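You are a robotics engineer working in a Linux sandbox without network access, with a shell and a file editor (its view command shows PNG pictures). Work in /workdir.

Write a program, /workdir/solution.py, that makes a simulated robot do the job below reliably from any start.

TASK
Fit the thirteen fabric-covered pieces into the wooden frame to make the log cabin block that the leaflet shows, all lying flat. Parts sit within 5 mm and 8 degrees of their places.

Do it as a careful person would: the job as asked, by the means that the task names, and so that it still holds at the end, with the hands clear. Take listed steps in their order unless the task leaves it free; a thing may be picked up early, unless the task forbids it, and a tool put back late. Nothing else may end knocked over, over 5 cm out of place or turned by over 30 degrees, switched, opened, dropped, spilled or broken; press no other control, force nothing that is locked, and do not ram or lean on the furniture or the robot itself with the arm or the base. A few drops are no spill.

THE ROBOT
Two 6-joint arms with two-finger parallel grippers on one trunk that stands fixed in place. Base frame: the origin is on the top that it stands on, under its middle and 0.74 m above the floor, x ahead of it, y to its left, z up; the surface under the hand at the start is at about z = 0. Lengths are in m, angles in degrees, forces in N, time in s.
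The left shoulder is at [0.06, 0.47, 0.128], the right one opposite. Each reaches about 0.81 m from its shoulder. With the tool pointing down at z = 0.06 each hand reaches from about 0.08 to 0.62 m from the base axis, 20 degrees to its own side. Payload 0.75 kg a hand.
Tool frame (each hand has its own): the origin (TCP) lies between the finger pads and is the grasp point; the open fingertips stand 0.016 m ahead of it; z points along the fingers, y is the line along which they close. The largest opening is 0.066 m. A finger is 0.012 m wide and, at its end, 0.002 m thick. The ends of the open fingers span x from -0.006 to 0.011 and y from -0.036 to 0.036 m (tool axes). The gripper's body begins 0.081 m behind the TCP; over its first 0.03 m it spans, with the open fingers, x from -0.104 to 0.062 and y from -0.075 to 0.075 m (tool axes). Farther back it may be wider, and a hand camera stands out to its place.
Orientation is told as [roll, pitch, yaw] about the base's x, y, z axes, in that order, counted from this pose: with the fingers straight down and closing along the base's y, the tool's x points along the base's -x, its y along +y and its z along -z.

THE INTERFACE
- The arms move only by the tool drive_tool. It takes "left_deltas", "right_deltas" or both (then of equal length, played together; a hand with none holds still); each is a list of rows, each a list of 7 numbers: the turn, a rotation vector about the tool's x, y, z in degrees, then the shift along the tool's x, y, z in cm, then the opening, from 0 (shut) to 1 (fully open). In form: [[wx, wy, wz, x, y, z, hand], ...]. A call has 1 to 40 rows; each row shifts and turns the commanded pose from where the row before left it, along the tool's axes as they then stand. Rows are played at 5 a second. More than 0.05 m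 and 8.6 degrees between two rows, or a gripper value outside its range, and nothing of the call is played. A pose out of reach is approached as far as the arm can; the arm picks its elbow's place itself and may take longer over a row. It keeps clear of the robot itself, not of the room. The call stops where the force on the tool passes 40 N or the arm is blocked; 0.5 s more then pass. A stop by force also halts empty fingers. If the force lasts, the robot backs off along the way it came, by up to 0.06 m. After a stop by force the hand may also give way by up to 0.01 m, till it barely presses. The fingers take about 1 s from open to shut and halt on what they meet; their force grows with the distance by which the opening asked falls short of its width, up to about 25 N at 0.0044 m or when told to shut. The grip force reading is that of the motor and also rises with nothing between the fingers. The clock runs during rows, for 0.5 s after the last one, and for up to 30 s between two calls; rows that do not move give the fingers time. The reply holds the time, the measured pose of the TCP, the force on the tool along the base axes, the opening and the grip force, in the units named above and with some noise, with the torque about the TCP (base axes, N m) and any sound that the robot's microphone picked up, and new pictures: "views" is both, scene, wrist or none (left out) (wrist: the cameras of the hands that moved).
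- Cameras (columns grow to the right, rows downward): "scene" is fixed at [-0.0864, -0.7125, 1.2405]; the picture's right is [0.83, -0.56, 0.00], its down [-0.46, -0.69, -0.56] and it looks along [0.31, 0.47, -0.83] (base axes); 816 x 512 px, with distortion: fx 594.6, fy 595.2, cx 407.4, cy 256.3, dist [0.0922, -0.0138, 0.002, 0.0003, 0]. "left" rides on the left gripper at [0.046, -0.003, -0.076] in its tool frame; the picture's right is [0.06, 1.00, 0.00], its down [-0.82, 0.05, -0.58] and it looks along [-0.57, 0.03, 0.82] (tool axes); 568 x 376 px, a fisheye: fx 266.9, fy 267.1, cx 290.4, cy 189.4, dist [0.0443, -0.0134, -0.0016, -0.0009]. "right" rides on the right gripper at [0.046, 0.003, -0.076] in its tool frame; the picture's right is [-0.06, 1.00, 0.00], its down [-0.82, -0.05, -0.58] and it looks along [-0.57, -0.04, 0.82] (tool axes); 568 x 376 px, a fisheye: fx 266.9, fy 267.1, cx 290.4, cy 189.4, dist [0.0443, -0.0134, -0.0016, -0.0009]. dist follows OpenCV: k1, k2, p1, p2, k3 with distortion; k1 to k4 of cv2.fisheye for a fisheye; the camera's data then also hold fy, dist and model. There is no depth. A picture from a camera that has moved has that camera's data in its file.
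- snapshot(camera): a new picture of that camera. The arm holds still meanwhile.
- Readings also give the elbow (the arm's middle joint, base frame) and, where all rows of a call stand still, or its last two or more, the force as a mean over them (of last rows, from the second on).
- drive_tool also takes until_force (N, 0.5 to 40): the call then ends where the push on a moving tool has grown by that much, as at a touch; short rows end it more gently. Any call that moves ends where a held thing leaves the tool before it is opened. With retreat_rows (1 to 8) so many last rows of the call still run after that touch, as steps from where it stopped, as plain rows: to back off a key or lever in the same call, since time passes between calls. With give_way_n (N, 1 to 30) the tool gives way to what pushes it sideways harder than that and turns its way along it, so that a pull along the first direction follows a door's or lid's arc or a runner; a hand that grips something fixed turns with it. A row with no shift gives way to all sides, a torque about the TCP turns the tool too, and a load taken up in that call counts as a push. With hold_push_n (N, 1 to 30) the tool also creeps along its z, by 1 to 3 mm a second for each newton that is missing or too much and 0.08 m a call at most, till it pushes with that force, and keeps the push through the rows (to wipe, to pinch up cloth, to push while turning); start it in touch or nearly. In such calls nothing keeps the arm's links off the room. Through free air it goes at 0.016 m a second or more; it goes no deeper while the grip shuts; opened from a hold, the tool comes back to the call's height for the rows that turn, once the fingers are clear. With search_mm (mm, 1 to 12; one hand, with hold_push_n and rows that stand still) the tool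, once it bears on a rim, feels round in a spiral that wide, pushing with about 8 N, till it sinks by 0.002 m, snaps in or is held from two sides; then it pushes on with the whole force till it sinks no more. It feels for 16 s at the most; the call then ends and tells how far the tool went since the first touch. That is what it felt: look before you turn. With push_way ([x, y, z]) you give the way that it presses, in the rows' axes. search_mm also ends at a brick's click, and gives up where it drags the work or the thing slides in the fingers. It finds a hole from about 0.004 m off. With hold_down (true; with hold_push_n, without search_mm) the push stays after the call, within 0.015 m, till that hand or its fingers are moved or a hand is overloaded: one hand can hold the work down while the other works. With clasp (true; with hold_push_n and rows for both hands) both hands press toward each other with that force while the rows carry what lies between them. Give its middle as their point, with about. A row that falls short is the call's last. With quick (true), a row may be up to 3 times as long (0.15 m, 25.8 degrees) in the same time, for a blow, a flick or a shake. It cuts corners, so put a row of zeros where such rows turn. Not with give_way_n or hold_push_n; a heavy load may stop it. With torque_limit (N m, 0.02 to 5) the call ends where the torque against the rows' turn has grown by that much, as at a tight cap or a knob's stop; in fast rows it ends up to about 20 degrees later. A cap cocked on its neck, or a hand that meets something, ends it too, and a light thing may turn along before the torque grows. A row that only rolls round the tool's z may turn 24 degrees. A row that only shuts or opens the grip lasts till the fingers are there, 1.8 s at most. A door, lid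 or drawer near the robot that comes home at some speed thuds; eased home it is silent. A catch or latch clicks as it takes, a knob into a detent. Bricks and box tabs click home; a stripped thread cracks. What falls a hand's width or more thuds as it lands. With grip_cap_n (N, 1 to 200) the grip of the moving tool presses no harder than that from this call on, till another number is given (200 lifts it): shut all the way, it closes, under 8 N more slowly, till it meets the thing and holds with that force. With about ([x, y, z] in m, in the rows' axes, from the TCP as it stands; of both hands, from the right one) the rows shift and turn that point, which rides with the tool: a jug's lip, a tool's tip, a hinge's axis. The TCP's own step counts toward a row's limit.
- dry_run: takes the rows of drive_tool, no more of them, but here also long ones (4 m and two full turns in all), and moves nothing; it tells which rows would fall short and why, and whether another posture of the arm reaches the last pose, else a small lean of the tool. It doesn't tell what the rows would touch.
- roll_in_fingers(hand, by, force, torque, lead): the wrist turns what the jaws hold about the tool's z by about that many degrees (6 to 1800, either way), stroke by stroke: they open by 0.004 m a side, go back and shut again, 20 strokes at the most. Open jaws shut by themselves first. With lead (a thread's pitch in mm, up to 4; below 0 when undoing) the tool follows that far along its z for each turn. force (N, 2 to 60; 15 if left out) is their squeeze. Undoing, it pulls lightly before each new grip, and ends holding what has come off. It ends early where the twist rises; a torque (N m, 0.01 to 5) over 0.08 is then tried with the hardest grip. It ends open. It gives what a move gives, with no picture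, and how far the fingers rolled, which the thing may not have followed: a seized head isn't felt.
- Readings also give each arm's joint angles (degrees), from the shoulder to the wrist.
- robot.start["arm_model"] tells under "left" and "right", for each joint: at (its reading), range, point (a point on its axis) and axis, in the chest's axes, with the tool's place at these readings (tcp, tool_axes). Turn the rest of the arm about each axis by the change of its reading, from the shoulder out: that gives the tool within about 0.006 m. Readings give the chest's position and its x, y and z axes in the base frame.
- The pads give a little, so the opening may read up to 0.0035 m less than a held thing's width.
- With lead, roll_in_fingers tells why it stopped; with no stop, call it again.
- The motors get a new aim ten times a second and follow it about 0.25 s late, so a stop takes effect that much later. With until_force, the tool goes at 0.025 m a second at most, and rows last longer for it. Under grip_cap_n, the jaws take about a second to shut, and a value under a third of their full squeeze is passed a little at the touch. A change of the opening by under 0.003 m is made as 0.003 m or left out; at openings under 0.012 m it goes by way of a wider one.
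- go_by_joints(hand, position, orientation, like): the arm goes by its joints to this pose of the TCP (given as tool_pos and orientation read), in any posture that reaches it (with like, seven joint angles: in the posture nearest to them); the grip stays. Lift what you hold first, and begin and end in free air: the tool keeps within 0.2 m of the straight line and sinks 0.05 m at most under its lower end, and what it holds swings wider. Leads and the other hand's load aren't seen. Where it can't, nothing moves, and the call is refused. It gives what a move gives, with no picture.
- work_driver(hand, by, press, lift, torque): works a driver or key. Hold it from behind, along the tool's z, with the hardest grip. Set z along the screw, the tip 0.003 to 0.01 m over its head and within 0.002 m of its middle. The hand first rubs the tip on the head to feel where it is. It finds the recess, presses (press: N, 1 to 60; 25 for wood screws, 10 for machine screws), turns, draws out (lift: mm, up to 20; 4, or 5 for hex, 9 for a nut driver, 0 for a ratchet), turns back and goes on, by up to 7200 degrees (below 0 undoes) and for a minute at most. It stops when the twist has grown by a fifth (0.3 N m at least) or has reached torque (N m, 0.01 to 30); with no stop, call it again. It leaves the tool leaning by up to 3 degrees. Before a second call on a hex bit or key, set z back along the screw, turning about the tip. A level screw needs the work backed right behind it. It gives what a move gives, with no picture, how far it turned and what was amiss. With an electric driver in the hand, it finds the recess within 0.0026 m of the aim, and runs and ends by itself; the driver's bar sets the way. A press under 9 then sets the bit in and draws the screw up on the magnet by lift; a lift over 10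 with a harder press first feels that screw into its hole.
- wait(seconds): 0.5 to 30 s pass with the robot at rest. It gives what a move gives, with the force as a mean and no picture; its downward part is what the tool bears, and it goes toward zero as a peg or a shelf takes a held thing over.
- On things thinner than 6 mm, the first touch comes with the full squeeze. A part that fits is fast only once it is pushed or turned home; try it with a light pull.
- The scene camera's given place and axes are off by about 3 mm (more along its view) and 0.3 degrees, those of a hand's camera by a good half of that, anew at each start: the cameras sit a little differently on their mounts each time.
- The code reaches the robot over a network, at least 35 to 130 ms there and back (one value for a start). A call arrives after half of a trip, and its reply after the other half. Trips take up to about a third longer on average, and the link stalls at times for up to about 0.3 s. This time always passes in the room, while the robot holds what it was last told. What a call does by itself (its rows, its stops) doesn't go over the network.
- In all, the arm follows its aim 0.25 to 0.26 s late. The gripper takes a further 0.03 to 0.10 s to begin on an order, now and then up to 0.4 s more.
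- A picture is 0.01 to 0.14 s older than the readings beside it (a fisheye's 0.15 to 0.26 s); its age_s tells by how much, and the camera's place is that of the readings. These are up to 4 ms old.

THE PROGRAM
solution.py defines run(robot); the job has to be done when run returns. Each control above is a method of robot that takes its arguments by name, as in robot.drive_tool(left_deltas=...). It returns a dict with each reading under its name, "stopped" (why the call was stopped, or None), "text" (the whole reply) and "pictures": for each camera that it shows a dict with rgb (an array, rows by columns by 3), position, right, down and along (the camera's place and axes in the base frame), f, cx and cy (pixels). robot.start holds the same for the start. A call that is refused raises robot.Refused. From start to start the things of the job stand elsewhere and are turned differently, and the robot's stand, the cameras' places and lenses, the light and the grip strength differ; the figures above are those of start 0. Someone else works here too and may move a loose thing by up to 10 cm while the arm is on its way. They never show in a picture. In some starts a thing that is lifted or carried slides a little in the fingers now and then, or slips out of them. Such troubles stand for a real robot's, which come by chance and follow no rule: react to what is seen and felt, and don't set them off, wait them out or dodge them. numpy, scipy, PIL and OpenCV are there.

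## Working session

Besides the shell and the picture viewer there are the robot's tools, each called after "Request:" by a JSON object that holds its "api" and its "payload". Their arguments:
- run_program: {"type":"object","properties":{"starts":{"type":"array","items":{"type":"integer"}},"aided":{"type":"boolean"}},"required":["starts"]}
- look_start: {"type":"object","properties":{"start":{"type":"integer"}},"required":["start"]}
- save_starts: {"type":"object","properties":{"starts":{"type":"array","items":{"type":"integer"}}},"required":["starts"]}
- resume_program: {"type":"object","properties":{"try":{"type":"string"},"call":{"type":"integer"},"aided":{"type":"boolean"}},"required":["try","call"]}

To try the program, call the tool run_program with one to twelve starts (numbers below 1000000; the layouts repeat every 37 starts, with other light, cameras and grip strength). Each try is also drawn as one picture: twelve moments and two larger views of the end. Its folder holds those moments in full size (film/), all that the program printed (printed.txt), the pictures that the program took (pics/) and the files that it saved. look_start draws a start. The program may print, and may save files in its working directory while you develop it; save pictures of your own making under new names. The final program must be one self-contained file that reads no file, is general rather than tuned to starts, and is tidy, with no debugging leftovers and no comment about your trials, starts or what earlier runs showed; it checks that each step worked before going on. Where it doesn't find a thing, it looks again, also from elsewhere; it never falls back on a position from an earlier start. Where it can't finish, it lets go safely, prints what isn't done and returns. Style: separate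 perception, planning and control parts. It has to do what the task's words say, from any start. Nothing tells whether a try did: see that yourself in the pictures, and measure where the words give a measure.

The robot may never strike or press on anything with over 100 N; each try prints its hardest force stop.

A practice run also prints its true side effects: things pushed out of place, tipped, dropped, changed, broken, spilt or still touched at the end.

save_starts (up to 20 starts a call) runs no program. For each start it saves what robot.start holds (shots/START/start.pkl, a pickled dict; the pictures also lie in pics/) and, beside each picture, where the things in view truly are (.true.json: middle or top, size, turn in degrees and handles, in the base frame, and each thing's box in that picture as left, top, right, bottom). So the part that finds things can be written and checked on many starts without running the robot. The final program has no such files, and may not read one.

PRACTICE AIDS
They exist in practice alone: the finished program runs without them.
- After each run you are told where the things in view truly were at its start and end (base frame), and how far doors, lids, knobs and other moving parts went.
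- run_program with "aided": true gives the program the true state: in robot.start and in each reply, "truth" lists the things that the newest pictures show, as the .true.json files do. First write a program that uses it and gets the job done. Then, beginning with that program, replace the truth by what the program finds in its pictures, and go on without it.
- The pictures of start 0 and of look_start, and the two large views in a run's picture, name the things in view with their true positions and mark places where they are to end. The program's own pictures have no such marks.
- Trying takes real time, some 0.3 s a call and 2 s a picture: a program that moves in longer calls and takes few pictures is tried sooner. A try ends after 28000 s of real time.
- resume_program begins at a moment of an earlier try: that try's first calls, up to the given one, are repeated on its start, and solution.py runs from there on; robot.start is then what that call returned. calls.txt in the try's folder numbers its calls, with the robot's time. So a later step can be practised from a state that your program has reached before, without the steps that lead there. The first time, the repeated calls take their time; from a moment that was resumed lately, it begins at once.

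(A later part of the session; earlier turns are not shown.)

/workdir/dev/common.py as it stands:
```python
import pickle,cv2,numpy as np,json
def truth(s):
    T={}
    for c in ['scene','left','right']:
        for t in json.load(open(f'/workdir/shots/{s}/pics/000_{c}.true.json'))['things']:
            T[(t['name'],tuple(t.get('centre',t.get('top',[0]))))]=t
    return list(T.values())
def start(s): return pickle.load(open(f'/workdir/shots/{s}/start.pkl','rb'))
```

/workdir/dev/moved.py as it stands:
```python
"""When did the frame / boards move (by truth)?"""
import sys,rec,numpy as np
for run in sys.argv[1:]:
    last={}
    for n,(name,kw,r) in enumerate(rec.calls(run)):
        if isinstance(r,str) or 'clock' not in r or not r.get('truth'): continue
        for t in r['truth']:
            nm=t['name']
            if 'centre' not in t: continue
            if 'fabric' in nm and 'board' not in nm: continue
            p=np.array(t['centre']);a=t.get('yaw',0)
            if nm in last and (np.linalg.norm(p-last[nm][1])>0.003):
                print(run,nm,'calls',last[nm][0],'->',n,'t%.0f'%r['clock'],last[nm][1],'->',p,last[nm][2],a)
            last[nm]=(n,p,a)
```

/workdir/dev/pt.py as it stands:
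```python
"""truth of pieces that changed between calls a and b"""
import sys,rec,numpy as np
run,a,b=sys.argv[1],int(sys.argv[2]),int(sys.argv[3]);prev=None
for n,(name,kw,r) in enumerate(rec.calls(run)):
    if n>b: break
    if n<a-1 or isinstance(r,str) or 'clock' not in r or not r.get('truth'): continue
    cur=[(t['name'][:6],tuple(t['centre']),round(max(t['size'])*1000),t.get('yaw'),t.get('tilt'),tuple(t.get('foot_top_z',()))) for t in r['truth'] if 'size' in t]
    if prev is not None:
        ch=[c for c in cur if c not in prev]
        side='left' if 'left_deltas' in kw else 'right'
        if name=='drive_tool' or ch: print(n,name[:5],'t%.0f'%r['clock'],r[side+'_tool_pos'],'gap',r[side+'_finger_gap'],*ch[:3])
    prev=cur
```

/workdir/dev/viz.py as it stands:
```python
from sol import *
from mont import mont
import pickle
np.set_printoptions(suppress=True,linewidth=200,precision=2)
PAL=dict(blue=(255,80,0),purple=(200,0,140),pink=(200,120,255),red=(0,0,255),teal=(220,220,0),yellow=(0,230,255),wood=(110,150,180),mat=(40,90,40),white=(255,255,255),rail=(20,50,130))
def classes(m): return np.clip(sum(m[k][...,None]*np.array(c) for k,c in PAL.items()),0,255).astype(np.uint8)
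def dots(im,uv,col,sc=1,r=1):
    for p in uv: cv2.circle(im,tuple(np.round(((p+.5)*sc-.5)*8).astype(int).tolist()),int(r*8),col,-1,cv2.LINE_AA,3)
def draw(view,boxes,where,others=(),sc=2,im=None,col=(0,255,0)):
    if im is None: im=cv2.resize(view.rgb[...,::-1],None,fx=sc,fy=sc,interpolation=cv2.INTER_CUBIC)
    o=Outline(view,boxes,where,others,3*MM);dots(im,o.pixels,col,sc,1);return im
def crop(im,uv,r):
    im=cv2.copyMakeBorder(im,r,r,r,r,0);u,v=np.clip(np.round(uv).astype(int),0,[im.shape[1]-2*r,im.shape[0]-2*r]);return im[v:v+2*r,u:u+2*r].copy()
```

```bash
cd /workdir; grep -H "shut gap" runs/01[2345]*/notes.txt | awk -F'gap=' '{split($2,a," "); if (a[1]>0.0241 || a[1]<0.0228) print $0}' | cut -c1-110; cd dev;  python3 moved.py $(ls ../runs | grep -E '^01[245]'); cat t19.py; cat ed.py
```

```text
runs/012_start37/notes.txt:90 t144 shut gap=0.0 [-0.5  0.3 -1.5| 0.10  0.05 -0.05]
runs/012_start37/notes.txt:146 t237 shut gap=0.0248 [-1.9  0.6 -2.3| 0.42  0.44 -0.08]
runs/012_start39/notes.txt:237 t384 shut gap=0.0258 [ 0.7  0.4 -0.4|-0.18  0.06 -0.09]
runs/012_start39/notes.txt:487 t612 shut gap=0.0243 [ 1.0 -0.1 -1.2|-0.16  0.09 -0.21]
runs/012_start42/notes.txt:152 t238 shut gap=0.0 [-0.5 -0.1 -1.1| 0.14  0.09 -0.21]
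runs/012_start56/notes.txt:84 t132 shut gap=0.0248 [ 0.7 -0.4 -0.4|-0.29  0.09 -0.10]
runs/012_start72/notes.txt:285 t453 shut gap=0.0188 [ 0.7  0.5 -0.5|-0.03 -0.25  0.14]
runs/012_start72/notes.txt:296 t468 shut gap=0.0188 [-0.4  0.1 -0.5| 0.16 -0.14  0.08]
runs/012_start72/notes.txt:310 t486 shut gap=0.0188 [ 0.5  0.2  0.1|-0.20 -0.05  0.05]
runs/012_start72/notes.txt:324 t505 shut gap=0.0188 [-0.7  1.4  0.4| 0.20 -0.02 -0.11]
runs/012_start72/notes.txt:335 t519 shut gap=0.0188 [ 0.2  0.6 -0.1| 0.04 -0.03 -0.13]
runs/012_start72/notes.txt:346 t534 shut gap=0.0188 [-0.7  2.1 -4.3| 0.66  0.39  0.03]
runs/014_start37/notes.txt:151 t266 shut gap=0.027 [-0.1 -0.0 -0.3| 0.05  0.14  0.12]
runs/014_start42/notes.txt:638 t972 shut gap=0.0 [-2.5 -3.8  7.1|-0.78 -0.27 -0.44]
runs/014_start42/notes.txt:687 t1070 shut gap=0.0 [ 6.1 -1.8  5.3|-1.23 -0.97  0.66]
runs/014_start42/notes.txt:708 t1101 shut gap=0.0 [-1.1 -2.6  3.9|-0.47 -0.05  0.22]
runs/014_start43/notes.txt:230 t361 shut gap=0.0248 [-0.4  0.2 -0.6| 0.11  0.12  0.14]
runs/014_start43/notes.txt:523 t811 shut gap=0.0 [ 0.8  0.9 -1.1| 0.23 -0.26  0.32]
runs/014_start43/notes.txt:653 t1040 shut gap=0.0 [ 0.2 -7.5  3.0|-2.13 -0.53 -0.16]
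runs/014_start43/notes.txt:668 t1059 shut gap=0.0 [-1.1 -5.0 -0.4|-1.42 -0.54 -0.33]
runs/014_start43/notes.txt:684 t1090 shut gap=0.0 [ 1.0 -1.5 -0.8|-0.29  0.03 -0.02]
runs/014_start43/notes.txt:703 t1124 shut gap=0.0 [-1.3  0.0 -3.9|-0.05  0.44 -0.03]
runs/014_start43/notes.txt:719 t1155 shut gap=0.0 [ 2.3 -0.1  4.3| 0.34 -0.03 -0.10]
runs/014_start43/notes.txt:738 t1191 shut gap=0.0026 [ 3.8  6.6  0.1| 0.59 -0.02  0.43]
runs/014_start43/notes.txt:753 t1212 shut gap=0.0 [ 2.6  0.9  4.3|-0.09 -0.23  0.20]
runs/014_start43/notes.txt:768 t1232 shut gap=0.0 [ 2.0  0.3  3.8|-0.20 -0.54 -0.30]
runs/014_start43/notes.txt:783 t1251 shut gap=0.0 [ 1.2 -0.1  2.3|-0.00 -0.33  0.04]
runs/014_start50/notes.txt:491 t747 shut gap=0.0 [-0.5  1.1  0.3| 0.12 -0.10  0.36]
runs/014_start50/notes.txt:704 t1076 shut gap=0.0 [ 1.6 -0.7  1.5| 0.18 -0.13 -0.21]
runs/014_start56/notes.txt:86 t140 shut gap=0.025 [-0.0 -1.1 -0.4| 0.03  0.24 -0.24]
runs/014_start56/notes.txt:693 t1091 shut gap=0.0 [ 1.3  0.6  1.1| 0.13 -0.18  0.09]
runs/014_start56/notes.txt:719 t1146 shut gap=0.0 [ 5.7 -6.0  1.4|-0.41  0.28 -0.93]
runs/014_start56/notes.txt:734 t1169 shut gap=0.0 [ 2.5  4.5  6.5| 1.41 -1.07  0.58]
runs/014_start56/notes.txt:751 t1201 shut gap=0.0 [ 5.4  4.2  4.8| 0.25 -0.13  0.51]
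runs/014_start56/notes.txt:775 t1254 shut gap=0.0 [ 2.6 -1.3  6.0| 0.07 -0.36 -0.04]
runs/014_start56/notes.txt:790 t1275 shut gap=0.0 [-0.7  5.2  5.6| 1.42 -0.49 -0.05]
runs/014_start56/notes.txt:816 t1327 shut gap=0.0 [ 5.3 -1.2  8.3|-0.83 -0.63  0.84]
runs/014_start59/notes.txt:52 t94 shut gap=0.0269 [ 0.1  0.2 -0.1| 0.19  0.10  0.01]
runs/014_start59/notes.txt:685 t1031 shut gap=0.0 [-8.9  4.1  1.0| 0.03  0.43  0.75]
runs/014_start59/notes.txt:723 t1106 shut gap=0.0014 [ 3.2 -5.0 -0.7|-0.54  0.19  0.10]
runs/014_start59/notes.txt:740 t1138 shut gap=0.0 [ 3.6 -5.0 -0.9|-0.12 -0.10 -0.51]
runs/014_start59/notes.txt:753 t1156 shut gap=0.0 [-1.3  1.0  0.5|-0.07 -0.04 -0.09]
runs/014_start59/notes.txt:785 t1223 shut gap=0.0227 [-0.8 -2.5  7.2|-0.86 -0.29 -0.02]
runs/014_start59/notes.txt:839 t1306 shut gap=0.0 [ 1.7  0.7  3.5|-0.28 -0.51  0.26]
runs/014_start59/notes.txt:851 t1321 shut gap=0.0 [ 6.1  3.8  9.7|-0.30 -0.52  0.82]
runs/014_start59/notes.txt:866 t1341 shut gap=0.0 [ 5.2  1.2  9.6|-0.45 -0.71  0.34]
runs/014_start59/notes.txt:881 t1361 shut gap=0.0 [ 3.7  1.4  4.4|-0.56 -0.25  0.19]
runs/014_start59/notes.txt:898 t1395 shut gap=0.0 [ 4.5 -3.9  2.8|-0.20  0.18 -0.63]
runs/014_start59/notes.txt:913 t1414 shut gap=0.0 [ 2.0 -1.3  2.1| 0.08 -0.32 -0.57]
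runs/014_start59/notes.txt:926 t1439 shut gap=0.0 [ 6.7 -5.7  5.5|-0.33 -0.10 -0.88]
runs/014_start59/notes.txt:942 t1466 shut gap=0.0126 [ 0.1 -3.8  7.3|-0.39  0.05 -0.16]
runs/014_start59/notes.txt:1040 t1626 shut gap=0.0 [ 0.8  0.5  3.8|-0.38  0.12  0.22]
runs/014_start62/notes.txt:757 t1193 shut gap=0.0 [ 0.2  1.3 -1.2| 0.14 -0.14  0.28]
runs/014_start62/notes.txt:768 t1208 shut gap=0.0 [-0.9 -0.4 -1.1| 0.10  0.03 -0.09]
runs/014_start62/notes.txt:778 t1222 shut gap=0.0 [-0.9  0.5 -0.4|-0.00 -0.08 -0.03]
runs/014_start62/notes.txt:788 t1234 shut gap=0.0 [ 0.3 -1.0  0.2| 0.07  0.01  0.05]
runs/014_start62/notes.txt:800 t1251 shut gap=0.0 [-0.8  0.4 -1.5|-0.07  0.09  0.05]
runs/014_start62/notes.txt:812 t1268 shut gap=0.0 [-0.5 -3.1  0.1|-0.63 -0.40 -0.46]
runs/014_start62/notes.txt:827 t1291 shut gap=0.0 [ 3.2  6.9 -1.8| 0.72  0.27  0.58]
runs/014_start62/notes.txt:844 t1324 shut gap=0.0 [ 3.9  4.0  0.6| 0.34 -0.17  0.40]
runs/014_start62/notes.txt:882 t1389 shut gap=0.0 [ 0.1  0.3 -1.1| 0.05  0.31 -0.03]
runs/014_start62/notes.txt:894 t1405 shut gap=0.0 [-4.2 -5.9 -0.8|-1.10 -0.61 -0.80]
runs/014_start62/notes.txt:904 t1419 shut gap=0.0 [ 0.4  0.7 -1.3| 0.39  0.13  0.36]
runs/014_start62/notes.txt:914 t1433 shut gap=0.0 [-1.4 -0.1 -0.9| 0.13  0.21  0.23]
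runs/014_start62/notes.txt:924 t1447 shut gap=0.0 [ 0.3  0.2  0.4| 0.02  0.02 -0.02]
runs/014_start62/notes.txt:935 t1463 shut gap=0.0 [ 2.4 -0.0  1.9|-0.11 -0.17  0.09]
runs/014_start67/notes.txt:646 t1034 shut gap=0.0 [ 1.6  1.6  2.8| 0.48 -0.28  0.01]
runs/014_start67/notes.txt:659 t1052 shut gap=0.0 [ 9.5 -4.9  1.3| 0.62 -0.58 -1.41]
runs/014_start67/notes.txt:679 t1087 shut gap=0.0 [ 1.4 -0.2  3.3|-0.06 -0.45 -0.23]
runs/014_start67/notes.txt:695 t1117 shut gap=0.0 [-0.2  1.1  0.3|-0.20 -0.22 -0.15]
runs/014_start67/notes.txt:707 t1133 shut gap=0.0 [ 2.0  1.4 -0.4| 0.26  0.08  0.05]
runs/014_start67/notes.txt:718 t1149 shut gap=0.0 [-0.9 -0.4 -0.9| 0.08  0.04 -0.18]
runs/014_start67/notes.txt:752 t1220 shut gap=0.0 [ 4.7  3.0  1.0| 0.38 -0.03  0.40]
runs/014_start67/notes.txt:767 t1243 shut gap=0.0 [-2.0 -0.3 -0.4| 0.30  0.24 -0.13]
runs/014_start67/notes.txt:780 t1272 shut gap=0.0 [ 0.4  0.9  0.4|-0.02  0.06 -0.06]
runs/014_start67/notes.txt:790 t1286 shut gap=0.0 [-0.6  0.3 -1.7|-0.05  0.18 -0.19]
runs/014_start72/notes.txt:391 t621 shut gap=0.0252 [-1.2 -0.5 -1.5|-0.41  0.23  0.01]
runs/015_start39/notes.txt:352 t540 shut gap=0.0261 [-0.3 -0.9 -0.2|-0.34  0.11 -0.57]
runs/015_start41/notes.txt:101 t185 shut gap=0.0256 [ 0.5 -1.5 -0.2|-0.04 -0.40 -0.30]
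runs/015_start59/notes.txt:48 t94 shut gap=0.0266 [ 0.9 -0.9 -0.0|-0.13 -0.07 -0.09]
014_start43 block frame calls 652 -> 653 t1040 [0.284 0.059 0.01 ] -> [0.283 0.062 0.01 ] -91.0 -91.0
014_start43 block frame calls 667 -> 668 t1059 [0.283 0.062 0.01 ] -> [0.283 0.068 0.01 ] -91.0 -92.0
014_start43 block frame calls 683 -> 684 t1090 [0.283 0.068 0.01 ] -> [0.284 0.078 0.01 ] -92.0 -92.0
014_start43 block frame calls 684 -> 685 t1091 [0.284 0.078 0.01 ] -> [0.283 0.073 0.01 ] -92.0 -92.0
014_start43 block frame calls 702 -> 703 t1124 [0.283 0.072 0.01 ] -> [0.283 0.079 0.01 ] -92.0 -92.0
014_start43 block frame calls 718 -> 719 t1155 [0.283 0.079 0.01 ] -> [0.285 0.09  0.01 ] -92.0 -92.0
014_start56 block frame calls 436 -> 438 t648 [ 0.312 -0.035  0.01 ] -> [ 0.312 -0.029  0.01 ] -85.0 -85.0
014_start56 block frame calls 750 -> 751 t1201 [ 0.311 -0.031  0.01 ] -> [ 0.312 -0.035  0.01 ] -85.0 -85.0
014_start56 block frame calls 790 -> 791 t1277 [ 0.312 -0.034  0.01 ] -> [ 0.312 -0.031  0.01 ] -85.0 -86.0
014_start59 block frame calls 739 -> 740 t1138 [0.343 0.009 0.01 ] -> [0.344 0.013 0.01 ] -92.0 -91.0
014_start59 block frame calls 898 -> 899 t1396 [0.344 0.014 0.01 ] -> [0.344 0.009 0.01 ] -92.0 -92.0
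014_start59 block frame calls 925 -> 926 t1439 [0.344 0.009 0.01 ] -> [0.345 0.012 0.01 ] -92.0 -92.0
014_start62 block frame calls 893 -> 894 t1405 [0.299 0.115 0.01 ] -> [0.299 0.119 0.01 ] -91.0 -91.0
014_start67 block frame calls 751 -> 752 t1220 [ 0.35  -0.035  0.01 ] -> [ 0.351 -0.043  0.01 ] -91.0 -91.0
015_start41 block frame calls 103 -> 105 t201 [ 0.322 -0.032  0.01 ] -> [ 0.317 -0.162  0.01 ] -93.0 -70.0
015_start41 large design board calls 103 -> 105 t201 [ 0.35  -0.315  0.003] -> [ 0.381 -0.396  0.003] -91.0 -74.0
015_start41 block frame calls 105 -> 106 t202 [ 0.317 -0.162  0.01 ] -> [ 0.316 -0.168  0.01 ] -70.0 -67.0
015_start41 large design board calls 105 -> 106 t202 [ 0.381 -0.396  0.003] -> [ 0.385 -0.403  0.003] -74.0 -72.0
from viz import *
from common import *
import sys,time
def scene_of(s):
    T=[t for t in truth(s) if 'yaw' in t];sc=Scene();f=[t for t in T if 'frame' in t['name']][0];sc.frame=flat_pose(*f['centre'][:2],0,wrapped((f['yaw']+90)*DEG,np.pi/2))
    l=[t for t in T if 'leaflet' in t['name']]
    sc.leaflet=flat_pose(*l[0]['centre'][:2],0,(l[0]['yaw']+90)*DEG)@pose((-.0915,0,0)) if l else flat_pose(.48 if s in(2,25,29) else .52,np.clip(sc.frame[1,3],-.04,.06),0,0)
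    top=TopMap.__new__(TopMap);x,y=np.arange(-0.12,0.74,top.PITCH),np.arange(-0.8,0.8,top.PITCH)
    top.points=P=np.stack(np.broadcast_arrays(x[None],y[:,None],.023),-1)
    wood=np.zeros(P.shape[:2],np.float32);mat=((P[...,0]>0)&(P[...,0]<.65)&(abs(P[...,1])<.62)).astype(np.float32)
    for t in T:
        b=Box(flat_pose(*t['centre'],t['yaw']*DEG),np.array(t['size']),'x');d=b.ground_distance(P*1.)+0
        q=transform(inverse(b.pose),P)[...,:2];d=(abs(q)-b.size[:2]/2).max(-1)
        if 'board' in t['name']: wood[d<-.006]=1;mat[d<.006]=0
    for t in T:
        b=Box(flat_pose(*t['centre'],t['yaw']*DEG),np.array(t['size']),'x');q=transform(inverse(b.pose),P)[...,:2];d=(abs(q)-b.size[:2]/2).max(-1)
        if 'board' not in t['name']: wood[d<.003]=0;mat[d<.003]=0
    for sg in(1,-1):
        wood[np.hypot(P[...,0]-.06,P[...,1]-sg*.47)<.12]=0;mat[np.hypot(P[...,0]-.06,P[...,1]-sg*.47)<.12]=0
    top.materials=dict(mat=mat,wood=wood);sc.top=top
    return sc,T
def simulate(s,flip,move=0):
    sc,T=scene_of(s);st=start(s);rng=np.random.default_rng(s*2+flip)
    R={side:Reach(Calibration(Kinematics(st,side),np.eye(4)),sc) for side in('left','right')}
    P=[t for t in T if 'fabric' in t['name']];out=[];t0=time.time()
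    opts={p:[flat_pose(*t['centre'],t['yaw']*DEG) for t in P if round(t['size'][0]/CELL)==p.cells] for p in sc.pieces};used={}
    for p in sc.pieces: k=used.get(p.cells,flip if p.cells<7 else 0);p.pose=opts[p][min(k,len(opts[p])-1)];used[p.cells]=1-k
    park={k:viewpoint(r.kinematics.sign,*PARKING) for k,r in R.items()};at=dict(park);last=None
    def go(side,tool,load=None):
        o='left' if side=='right' else 'right'
        if at[o] is not park[o] and next(R[o].routes(at[o],park[o]),None) is None: out.append('NOPARK')
        at[o]=park[o]
        ok=next(R[side].routes(at[side],tool,load),None) is not None
        if ok: at[side]=tool
        return ok
    for p in sc.pieces:
        txt='';show=False
        if move:
            for _ in range(100):
                a=rng.uniform(0,6.3);q=shifted(p.pose,np.array([np.cos(a),np.sin(a),0])*rng.uniform(.05,.1))@flat_pose(0,0,0,rng.uniform(-.5,.5));L=load_points(p,q)
                if min(b.distance(L).min() for b in sc.neighbours(p)+sc.obstacles)>.004 and L[:,0].min()>-.03 and min(np.hypot(L[:,0]-.06,abs(L[:,1])-.47))>.11: p.pose=q;break
        for att in range(5):
            for i,g in enumerate(itertools.islice(plan_grips(sc,R,p),25)):
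                tool=g.tool(p,turned_about(p.pose,g.quarters));r=R[g.side];v=r.first_viewpoint(tool)
                if go(g.side,r.second_viewpoint(v,p)): break
            else: txt+=' NONE %s'%np.round(p.pose[:2,3]*1000);show=True;break
            held=inverse(g.tool(p,np.eye(4)))@g.gripped(p,np.eye(4));c=r.visit_cost([tool]);at[g.side]=lifted(tool);room=g.room(p,turned_about(p.pose,g.quarters),sc.neighbours(p))
            txt+=' %s%s%d%s%s:%.1f%s'%('#%d'%i if i else '',g.side[0],round(g.lean/DEG),'o%.0f'%(abs(g.along)*10) if g.along else '',('r%d'%round(abs(g.roll)/DEG) if g.roll else '')+('t%d'%round(abs(g.twist)/DEG) if g.twist else ''),c,'room%.0f'%(room/MM) if room<5*MM else '')
            show|=c>2 or bool(g.roll or g.twist) or i>0 or room<5*MM
            if g.direct:
                done=False
                for c,q in placings(sc,r,p,held):
                    if go(g.side,at_height(turned_about(insertion_poses(sc,p)[0],q)@inverse(held),TRAVEL_HEIGHT+10*MM),load_points(p,held)): done=True;break
                if done: txt+='>%.1f'%c;show|=c>2;break
                txt+=' NOROUTE'
            show=True;p.handovers+=1
            for j,pl in enumerate(itertools.islice(resting_places(sc,R,g.side,p,held),25)):
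                if go(g.side,lifted(pl@inverse(held)),load_points(p,held)): p.pose=pl;txt+='SBF'[int(round((pl[2,3]-.01)/.005))]+str(j or '');break
            else: txt+=' NOPLACE';break
        else: txt+=' LOOP'
        if show: out.append('%s%d%s'%(p.fabric[:2],p.cells,txt))
        p.fitted=True
    print(s,flip,'|'.join(out),'%.0fs'%(time.time()-t0),flush=True)
if __name__=='__main__':
    for s in eval(sys.argv[1]): simulate(s,int(sys.argv[2]),len(sys.argv)>3)
def sub(f,a,b):
    f='/workdir/src/'+dict(a='a_geom',b='b_cam',c='c_colour',d='d_block',e='e_model',f='f_plan',g='g_arm',h='h_job')[f]+'.py'
    s=open(f).read();assert s.count(a)==1,(f,s.count(a),a);open(f,'w').write(s.replace(a,b))
def between(f,a,b,new):
    f='/workdir/src/'+dict(a='a_geom',b='b_cam',c='c_colour',d='d_block',e='e_model',f='f_plan',g='g_arm',h='h_job')[f]+'.py'
    s=open(f).read();assert s.count(a)==1,(f,a);i=s.index(a);j=s.index(b,i+1) if b else len(s);open(f,'w').write(s[:i]+new+s[j:])
```

```bash
cd /workdir; for x in "012_start37 146" "012_start39 237" "012_start39 487" "012_start56 84" "014_start37 151" "014_start43 230" "014_start56 86" "014_start59 52" "014_start72 391"; do set -- $x; echo == $1; dev/show $1 $(($2-12)) $(($2+3)) | grep -E "plan|shut|held|trouble" | cut -c1-150; (cd dev; python3 pt.py $1 $(($2-1)) $(($2+5)) | cut -c1-150 | head -5); done; grep -h -A6 -E "plan .*roll -?[12]" runs/01[45]*/notes.txt | grep -E "plan|shut" | cut -c1-100
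```

```text
== 012_start37
135 t224 plan blue 6 left cost 3.4 lean 0 along 0 roll -14
146 t237 shut gap=0.0248 [-1.9  0.6 -2.3| 0.42  0.44 -0.08]
148 t239 held q0.86 n194 g1 [-0.6 -1.1 -0.4| 0.60 -0.19 -0.29] hand [-1.2 -1.1 16.9|-0.60 -0.56  0.29]
145 drive t236 [0.5775, 0.2539, 0.0272] gap 0.0248 ('long f', (0.579, 0.25, 0.01), 150, -170.0, 0, (0.0, 0.02))
146 drive t237 [0.5775, 0.2539, 0.0272] gap 0.0248
147 drive t239 [0.5789, 0.2535, 0.0794] gap 0.0248 ('long f', (0.581, 0.25, 0.062), 150, -170.0, 0, (0.052, 0.072))
150 drive t245 [0.3332, 0.0337, 0.0936] gap 0.0248 ('long f', (0.334, 0.032, 0.075), 150, -180.0, 14, (0.061, 0.09))
== 012_start39
229 t374 plan pink 5 right cost 4.0 lean 0 along 0 roll 0
237 t384 shut gap=0.0258 [ 0.7  0.4 -0.4|-0.18  0.06 -0.09]
239 t385 held q0.43 n82 g1 [-1.6  0.7  3.7|-0.10  2.64  0.74] hand [ 2.2  0.7 13.1| 0.10  2.58 -0.74]
236 drive t382 [0.2964, -0.0751, 0.0397] gap 0.0258 ('long f', (0.294, -0.075, 0.023), 125, 177.0, 24, (0.009, 0.038))
237 drive t384 [0.2964, -0.0751, 0.0398] gap 0.0258
238 drive t385 [0.2956, -0.0749, 0.08] gap 0.0252 ('long f', (0.294, -0.075, 0.063), 125, 177.0, 22, (0.049, 0.078)) ('long f', (0.225, -0.012, 0.02),
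== 012_start39
477 t600 plan purple 4 right cost 0.4 lean -8 along 0 roll 0
487 t612 shut gap=0.0243 [ 1.0 -0.1 -1.2|-0.16  0.09 -0.21]
489 t614 held q0.77 n134 g1 [-0.1  0.7  0.3|-0.74 -0.37  0.13] hand [-0.2  0.7 16.9| 0.73  7.52 -0.18]
486 drive t611 [0.1724, -0.2178, 0.0324] gap 0.0243
487 drive t612 [0.1725, -0.2178, 0.0323] gap 0.0243
488 drive t614 [0.1715, -0.2176, 0.0824] gap 0.0243 ('long f', (0.171, -0.216, 0.065), 100, 116.0, 10, (0.05, 0.081))
491 drive t622 [0.283, 0.0411, 0.0887] gap 0.0243 ('long f', (0.284, 0.041, 0.072), 100, -3.0, 12, (0.055, 0.089)) ('log ca', (0.581, -0.011, 0.133), 
== 012_start56
75 t122 plan blue 6 left cost 2.8 lean 0 along 0 roll 14
84 t132 shut gap=0.0248 [ 0.7 -0.4 -0.4|-0.29  0.09 -0.10]
86 t134 held q0.67 n156 g1 [ 0.8  1.3 -1.5|-1.21 -1.52 -0.06] hand [-1.2  1.3 19.5| 1.21 -1.27  0.05]
83 drive t131 [0.5481, 0.2669, 0.0245] gap 0.0248 ('long f', (0.552, 0.267, 0.01), 150, 32.0, 0, (0.0, 0.02))
84 drive t132 [0.5481, 0.267, 0.0245] gap 0.0248
85 drive t134 [0.5469, 0.2694, 0.0748] gap 0.0248 ('long f', (0.55, 0.269, 0.06), 150, 32.0, 1, (0.05, 0.071))
88 drive t143 [0.2907, 0.0267, 0.0933] gap 0.0248 ('long f', (0.289, 0.03, 0.075), 150, -175.0, 14, (0.062, 0.089)) ('large ', (0.363, -0.316, 0.003),
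== 014_start37
140 t252 plan blue 6 left direct 0 lean 0 along 0.00 roll -24
151 t266 shut gap=0.027 [-0.1 -0.0 -0.3| 0.05  0.14  0.12]
152 t268 trouble piece=blue 6 why=it sits askew in the fingers
150 drive t265 [0.563, 0.248, 0.0241] gap 0.027 ('long f', (0.564, 0.242, 0.01), 150, -169.0, 0, (0.0, 0.02))
151 drive t266 [0.5631, 0.248, 0.0241] gap 0.027
152 drive t268 [0.5628, 0.2497, 0.0788] gap 0.0257 ('long f', (0.564, 0.243, 0.063), 150, -168.0, 5, (0.052, 0.075))
153 drive t270 [0.5627, 0.2496, 0.0794] gap 0.0257 ('long f', (0.564, 0.243, 0.064), 150, -168.0, 5, (0.053, 0.075))
155 drive t275 [0.3529, 0.1362, 0.087] gap 0.0257 ('long f', (0.353, 0.135, 0.07), 150, 180.0, 19, (0.056, 0.085))
== 014_start43
223 t353 plan purple 4 right direct 0 lean -16 along 0.00 roll 12
230 t361 shut gap=0.0248 [-0.4  0.2 -0.6| 0.11  0.12  0.14]
231 t363 trouble piece=purple 4 why=it sits askew in the fingers
229 drive t360 [0.0989, -0.0937, 0.0242] gap 0.0248 ('long f', (0.093, -0.081, 0.011), 100, -89.0, 4, (0.0, 0.021))
230 drive t361 [0.0989, -0.0937, 0.0242] gap 0.0248
231 drive t363 [0.101, -0.0942, 0.0821] gap 0.0244 ('long f', (0.095, -0.081, 0.069), 100, -90.0, 5, (0.058, 0.08))
232 drive t365 [0.101, -0.094, 0.0831] gap 0.0244 ('long f', (0.095, -0.08, 0.07), 100, -90.0, 5, (0.058, 0.081))
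234 drive t369 [0.2824, 0.0464, 0.0789] gap 0.0244 ('long f', (0.279, 0.058, 0.066), 100, -91.0, 6, (0.054, 0.078))
== 014_start56
78 t131 plan blue 6 left direct 0 lean 0 along 0.00 roll 12
86 t140 shut gap=0.025 [-0.0 -1.1 -0.4| 0.03  0.24 -0.24]
87 t142 trouble piece=blue 6 why=it sits askew in the fingers
85 drive t138 [0.5482, 0.2661, 0.0234] gap 0.025
86 drive t140 [0.5482, 0.2661, 0.0234] gap 0.025
87 drive t142 [0.5482, 0.2697, 0.0751] gap 0.0248 ('long f', (0.551, 0.27, 0.061), 150, 33.0, 1, (0.051, 0.072))
88 drive t143 [0.5485, 0.2697, 0.0757] gap 0.0248 ('long f', (0.551, 0.27, 0.062), 150, 33.0, 1, (0.052, 0.072))
90 drive t149 [0.2644, -0.0453, 0.085] gap 0.0248 ('long f', (0.264, -0.04, 0.067), 150, 95.0, 10, (0.055, 0.08)) ('large ', (0.363, -0.316, 0.003), 2
== 014_start59
40 t81 plan blue 7 left direct 0 lean -8 along 0.00 roll 24
43 t83 trouble piece=blue 7 why=it needs another grip
45 t86 plan blue 7 left direct 0 lean 0 along -0.20 roll 24
52 t94 shut gap=0.0269 [ 0.1  0.2 -0.1| 0.19  0.10  0.01]
53 t96 trouble piece=blue 7 why=it sits askew in the fingers
51 drive t93 [0.0967, 0.3083, 0.0206] gap 0.0269 ('long f', (0.116, 0.331, 0.01), 175, -147.0, 0, (0.0, 0.02))
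52 drive t94 [0.0966, 0.3084, 0.0206] gap 0.0269 ('long f', (0.116, 0.332, 0.01), 175, -147.0, 0, (0.0, 0.02))
53 drive t96 [0.097, 0.3078, 0.079] gap 0.0269 ('long f', (0.116, 0.331, 0.069), 175, -148.0, 0, (0.058, 0.079))
54 drive t98 [0.0971, 0.3075, 0.0792] gap 0.0269
56 drive t105 [0.3251, 0.2323, 0.0803] gap 0.0269 ('long f', (0.341, 0.262, 0.067), 175, -122.0, 24, (0.051, 0.082))
== 014_start72
384 t614 plan yellow 3 right direct 0 lean 16 along 0.00 roll 12
391 t621 shut gap=0.0252 [-1.2 -0.5 -1.5|-0.41  0.23  0.01]
392 t623 trouble piece=yellow 3 why=it sits askew in the fingers
390 drive t620 [0.4691, -0.0651, 0.0275] gap 0.0252 ('short ', (0.468, -0.063, 0.013), 75, 94.0, 21, (-0.001, 0.027)) ('large ', (0.352, -0.211, 0.003
391 drive t621 [0.4691, -0.0651, 0.0275] gap 0.0252
392 drive t623 [0.4704, -0.0644, 0.0743] gap 0.0252 ('short ', (0.469, -0.063, 0.06), 75, 94.0, 21, (0.046, 0.074))
393 drive t625 [0.4708, -0.0644, 0.075] gap 0.0252 ('short ', (0.469, -0.063, 0.061), 75, 94.0, 21, (0.047, 0.074))
395 drive t629 [0.3313, 0.0427, 0.0819] gap 0.0252 ('short ', (0.333, 0.043, 0.066), 75, 90.0, 14, (0.053, 0.078))
140 t252 plan blue 6-cell piece left direct 0 lean 0 along 0.00 roll -24
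151 t266 shut gap=0.027 [-0.1 -0.0 -0.3| 0.05  0.14  0.12]
165 t288 plan blue 6-cell piece left direct 1 lean 0 along 0.00 roll 0
568 t869 plan red 1-cell piece right direct 0 lean -24 along 0.00 roll 12
573 t876 plan red 1-cell piece right direct 0 lean -40 along 0.00 roll 0
581 t886 shut gap=0.0237 [-0.6  0.1  1.6| 0.40  0.03  0.66]
223 t353 plan purple 4-cell piece right direct 0 lean -16 along 0.00 roll 12
230 t361 shut gap=0.0248 [-0.4  0.2 -0.6| 0.11  0.12  0.14]
243 t391 plan purple 4-cell piece left direct 1 lean 0 along 0.00 roll 0
709 t1142 plan teal 2-cell piece right direct 0 lean 16 along 0.00 roll 12
719 t1155 shut gap=0.0 [ 2.3 -0.1  4.3| 0.34 -0.03 -0.10]
719 t1155 trouble piece=teal 2-cell piece why=the fingers did not shut on its sides
727 t1175 plan teal 2-cell piece left direct 0 lean 0 along 0.00 roll 0
78 t131 plan blue 6-cell piece left direct 0 lean 0 along 0.00 roll 12
86 t140 shut gap=0.025 [-0.0 -1.1 -0.4| 0.03  0.24 -0.24]
101 t161 plan blue 6-cell piece left direct 1 lean -8 along 0.00 roll 0
40 t81 plan blue 7-cell piece left direct 0 lean -8 along 0.00 roll 24
45 t86 plan blue 7-cell piece left direct 0 lean 0 along -0.20 roll 24
52 t94 shut gap=0.0269 [ 0.1  0.2 -0.1| 0.19  0.10  0.01]
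67 t117 plan blue 7-cell piece left direct 1 lean -16 along 0.00 roll 0
384 t614 plan yellow 3-cell piece right direct 0 lean 16 along 0.00 roll 12
391 t621 shut gap=0.0252 [-1.2 -0.5 -1.5|-0.41  0.23  0.01]
408 t655 plan yellow 3-cell piece left direct 1 lean 0 along 0.00 roll 0
344 t531 plan yellow 4-cell piece right direct 0 lean -16 along 0.20 twist 20 roll 24
352 t540 shut gap=0.0261 [-0.3 -0.9 -0.2|-0.34  0.11 -0.57]
366 t563 plan yellow 4-cell piece right direct 1 lean 0 along 0.00 twist 0 roll 0
40 t85 plan blue 7-cell piece left direct 0 lean 16 along 0.00 twist 40 roll -12
48 t94 shut gap=0.0266 [ 0.9 -0.9 -0.0|-0.13 -0.07 -0.09]
63 t129 plan blue 7-cell piece left direct 1 lean -16 along 0.00 twist 0 roll 0
```

```bash
cd /workdir; python3 - <<'E'
import re,glob
for f in sorted(glob.glob('runs/015*/notes.txt')):
    plan=''
    qs=[]
    for l in open(f):
        if ' plan ' in l: plan=l.split(' plan ')[1].strip().replace('-cell piece','')
        m=re.match(r'(\d+) t\d+ held q([\d.]+) n\d+ g\d \[([^\]]*)\]',l)
        if m:
            v=[float(x) for x in re.findall(r'-?\d+\.\d+',m[3])];qs.append(float(m[2]))
            if abs(v[0])>3 or abs(v[2])>3 or abs(v[4])>4 or float(m[2])<.8: print(f[5:16],m[1],m[2],v,plan)
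    print(f,len(qs),min(qs))
E
grep -h " near " runs/015*/notes.txt | awk '{print $4}' | sort | uniq -c | tr '\n' ' '; grep -h " pressed " runs/015*/notes.txt
```

```text
runs/015_start39/notes.txt 54 0.85
runs/015_start40/notes.txt 55 0.92
015_start41 569 0.77 [0.3, 0.0, 0.5, 0.02, -1.17, -0.04] teal 2 right direct 1 lean 0 along 0.00 twist 0 roll 0
015_start41 572 0.78 [0.1, -0.0, -0.2, 0.01, -0.21, -0.0] teal 2 right direct 1 lean 0 along 0.00 twist 0 roll 0
015_start41 574 0.79 [0.1, -0.0, -0.1, 0.01, -0.23, -0.02] teal 2 right direct 1 lean 0 along 0.00 twist 0 roll 0
015_start41 643 0.73 [-0.0, 0.0, -0.4, -0.0, -0.01, 0.07] white 2 right direct 1 lean 0 along 0.00 twist 0 roll 0
runs/015_start41/notes.txt 58 0.73
runs/015_start44/notes.txt 54 0.94
runs/015_start45/notes.txt 56 0.89
runs/015_start59/notes.txt 55 0.88
      1 q0.00       1 q0.05       1 q0.08       1 q0.88       1 q0.89       1 q0.91       2 q0.92       1 q0.93       3 q0.95       9 q0.96      16 q0.97      37 q0.98      30 q0.99 
```

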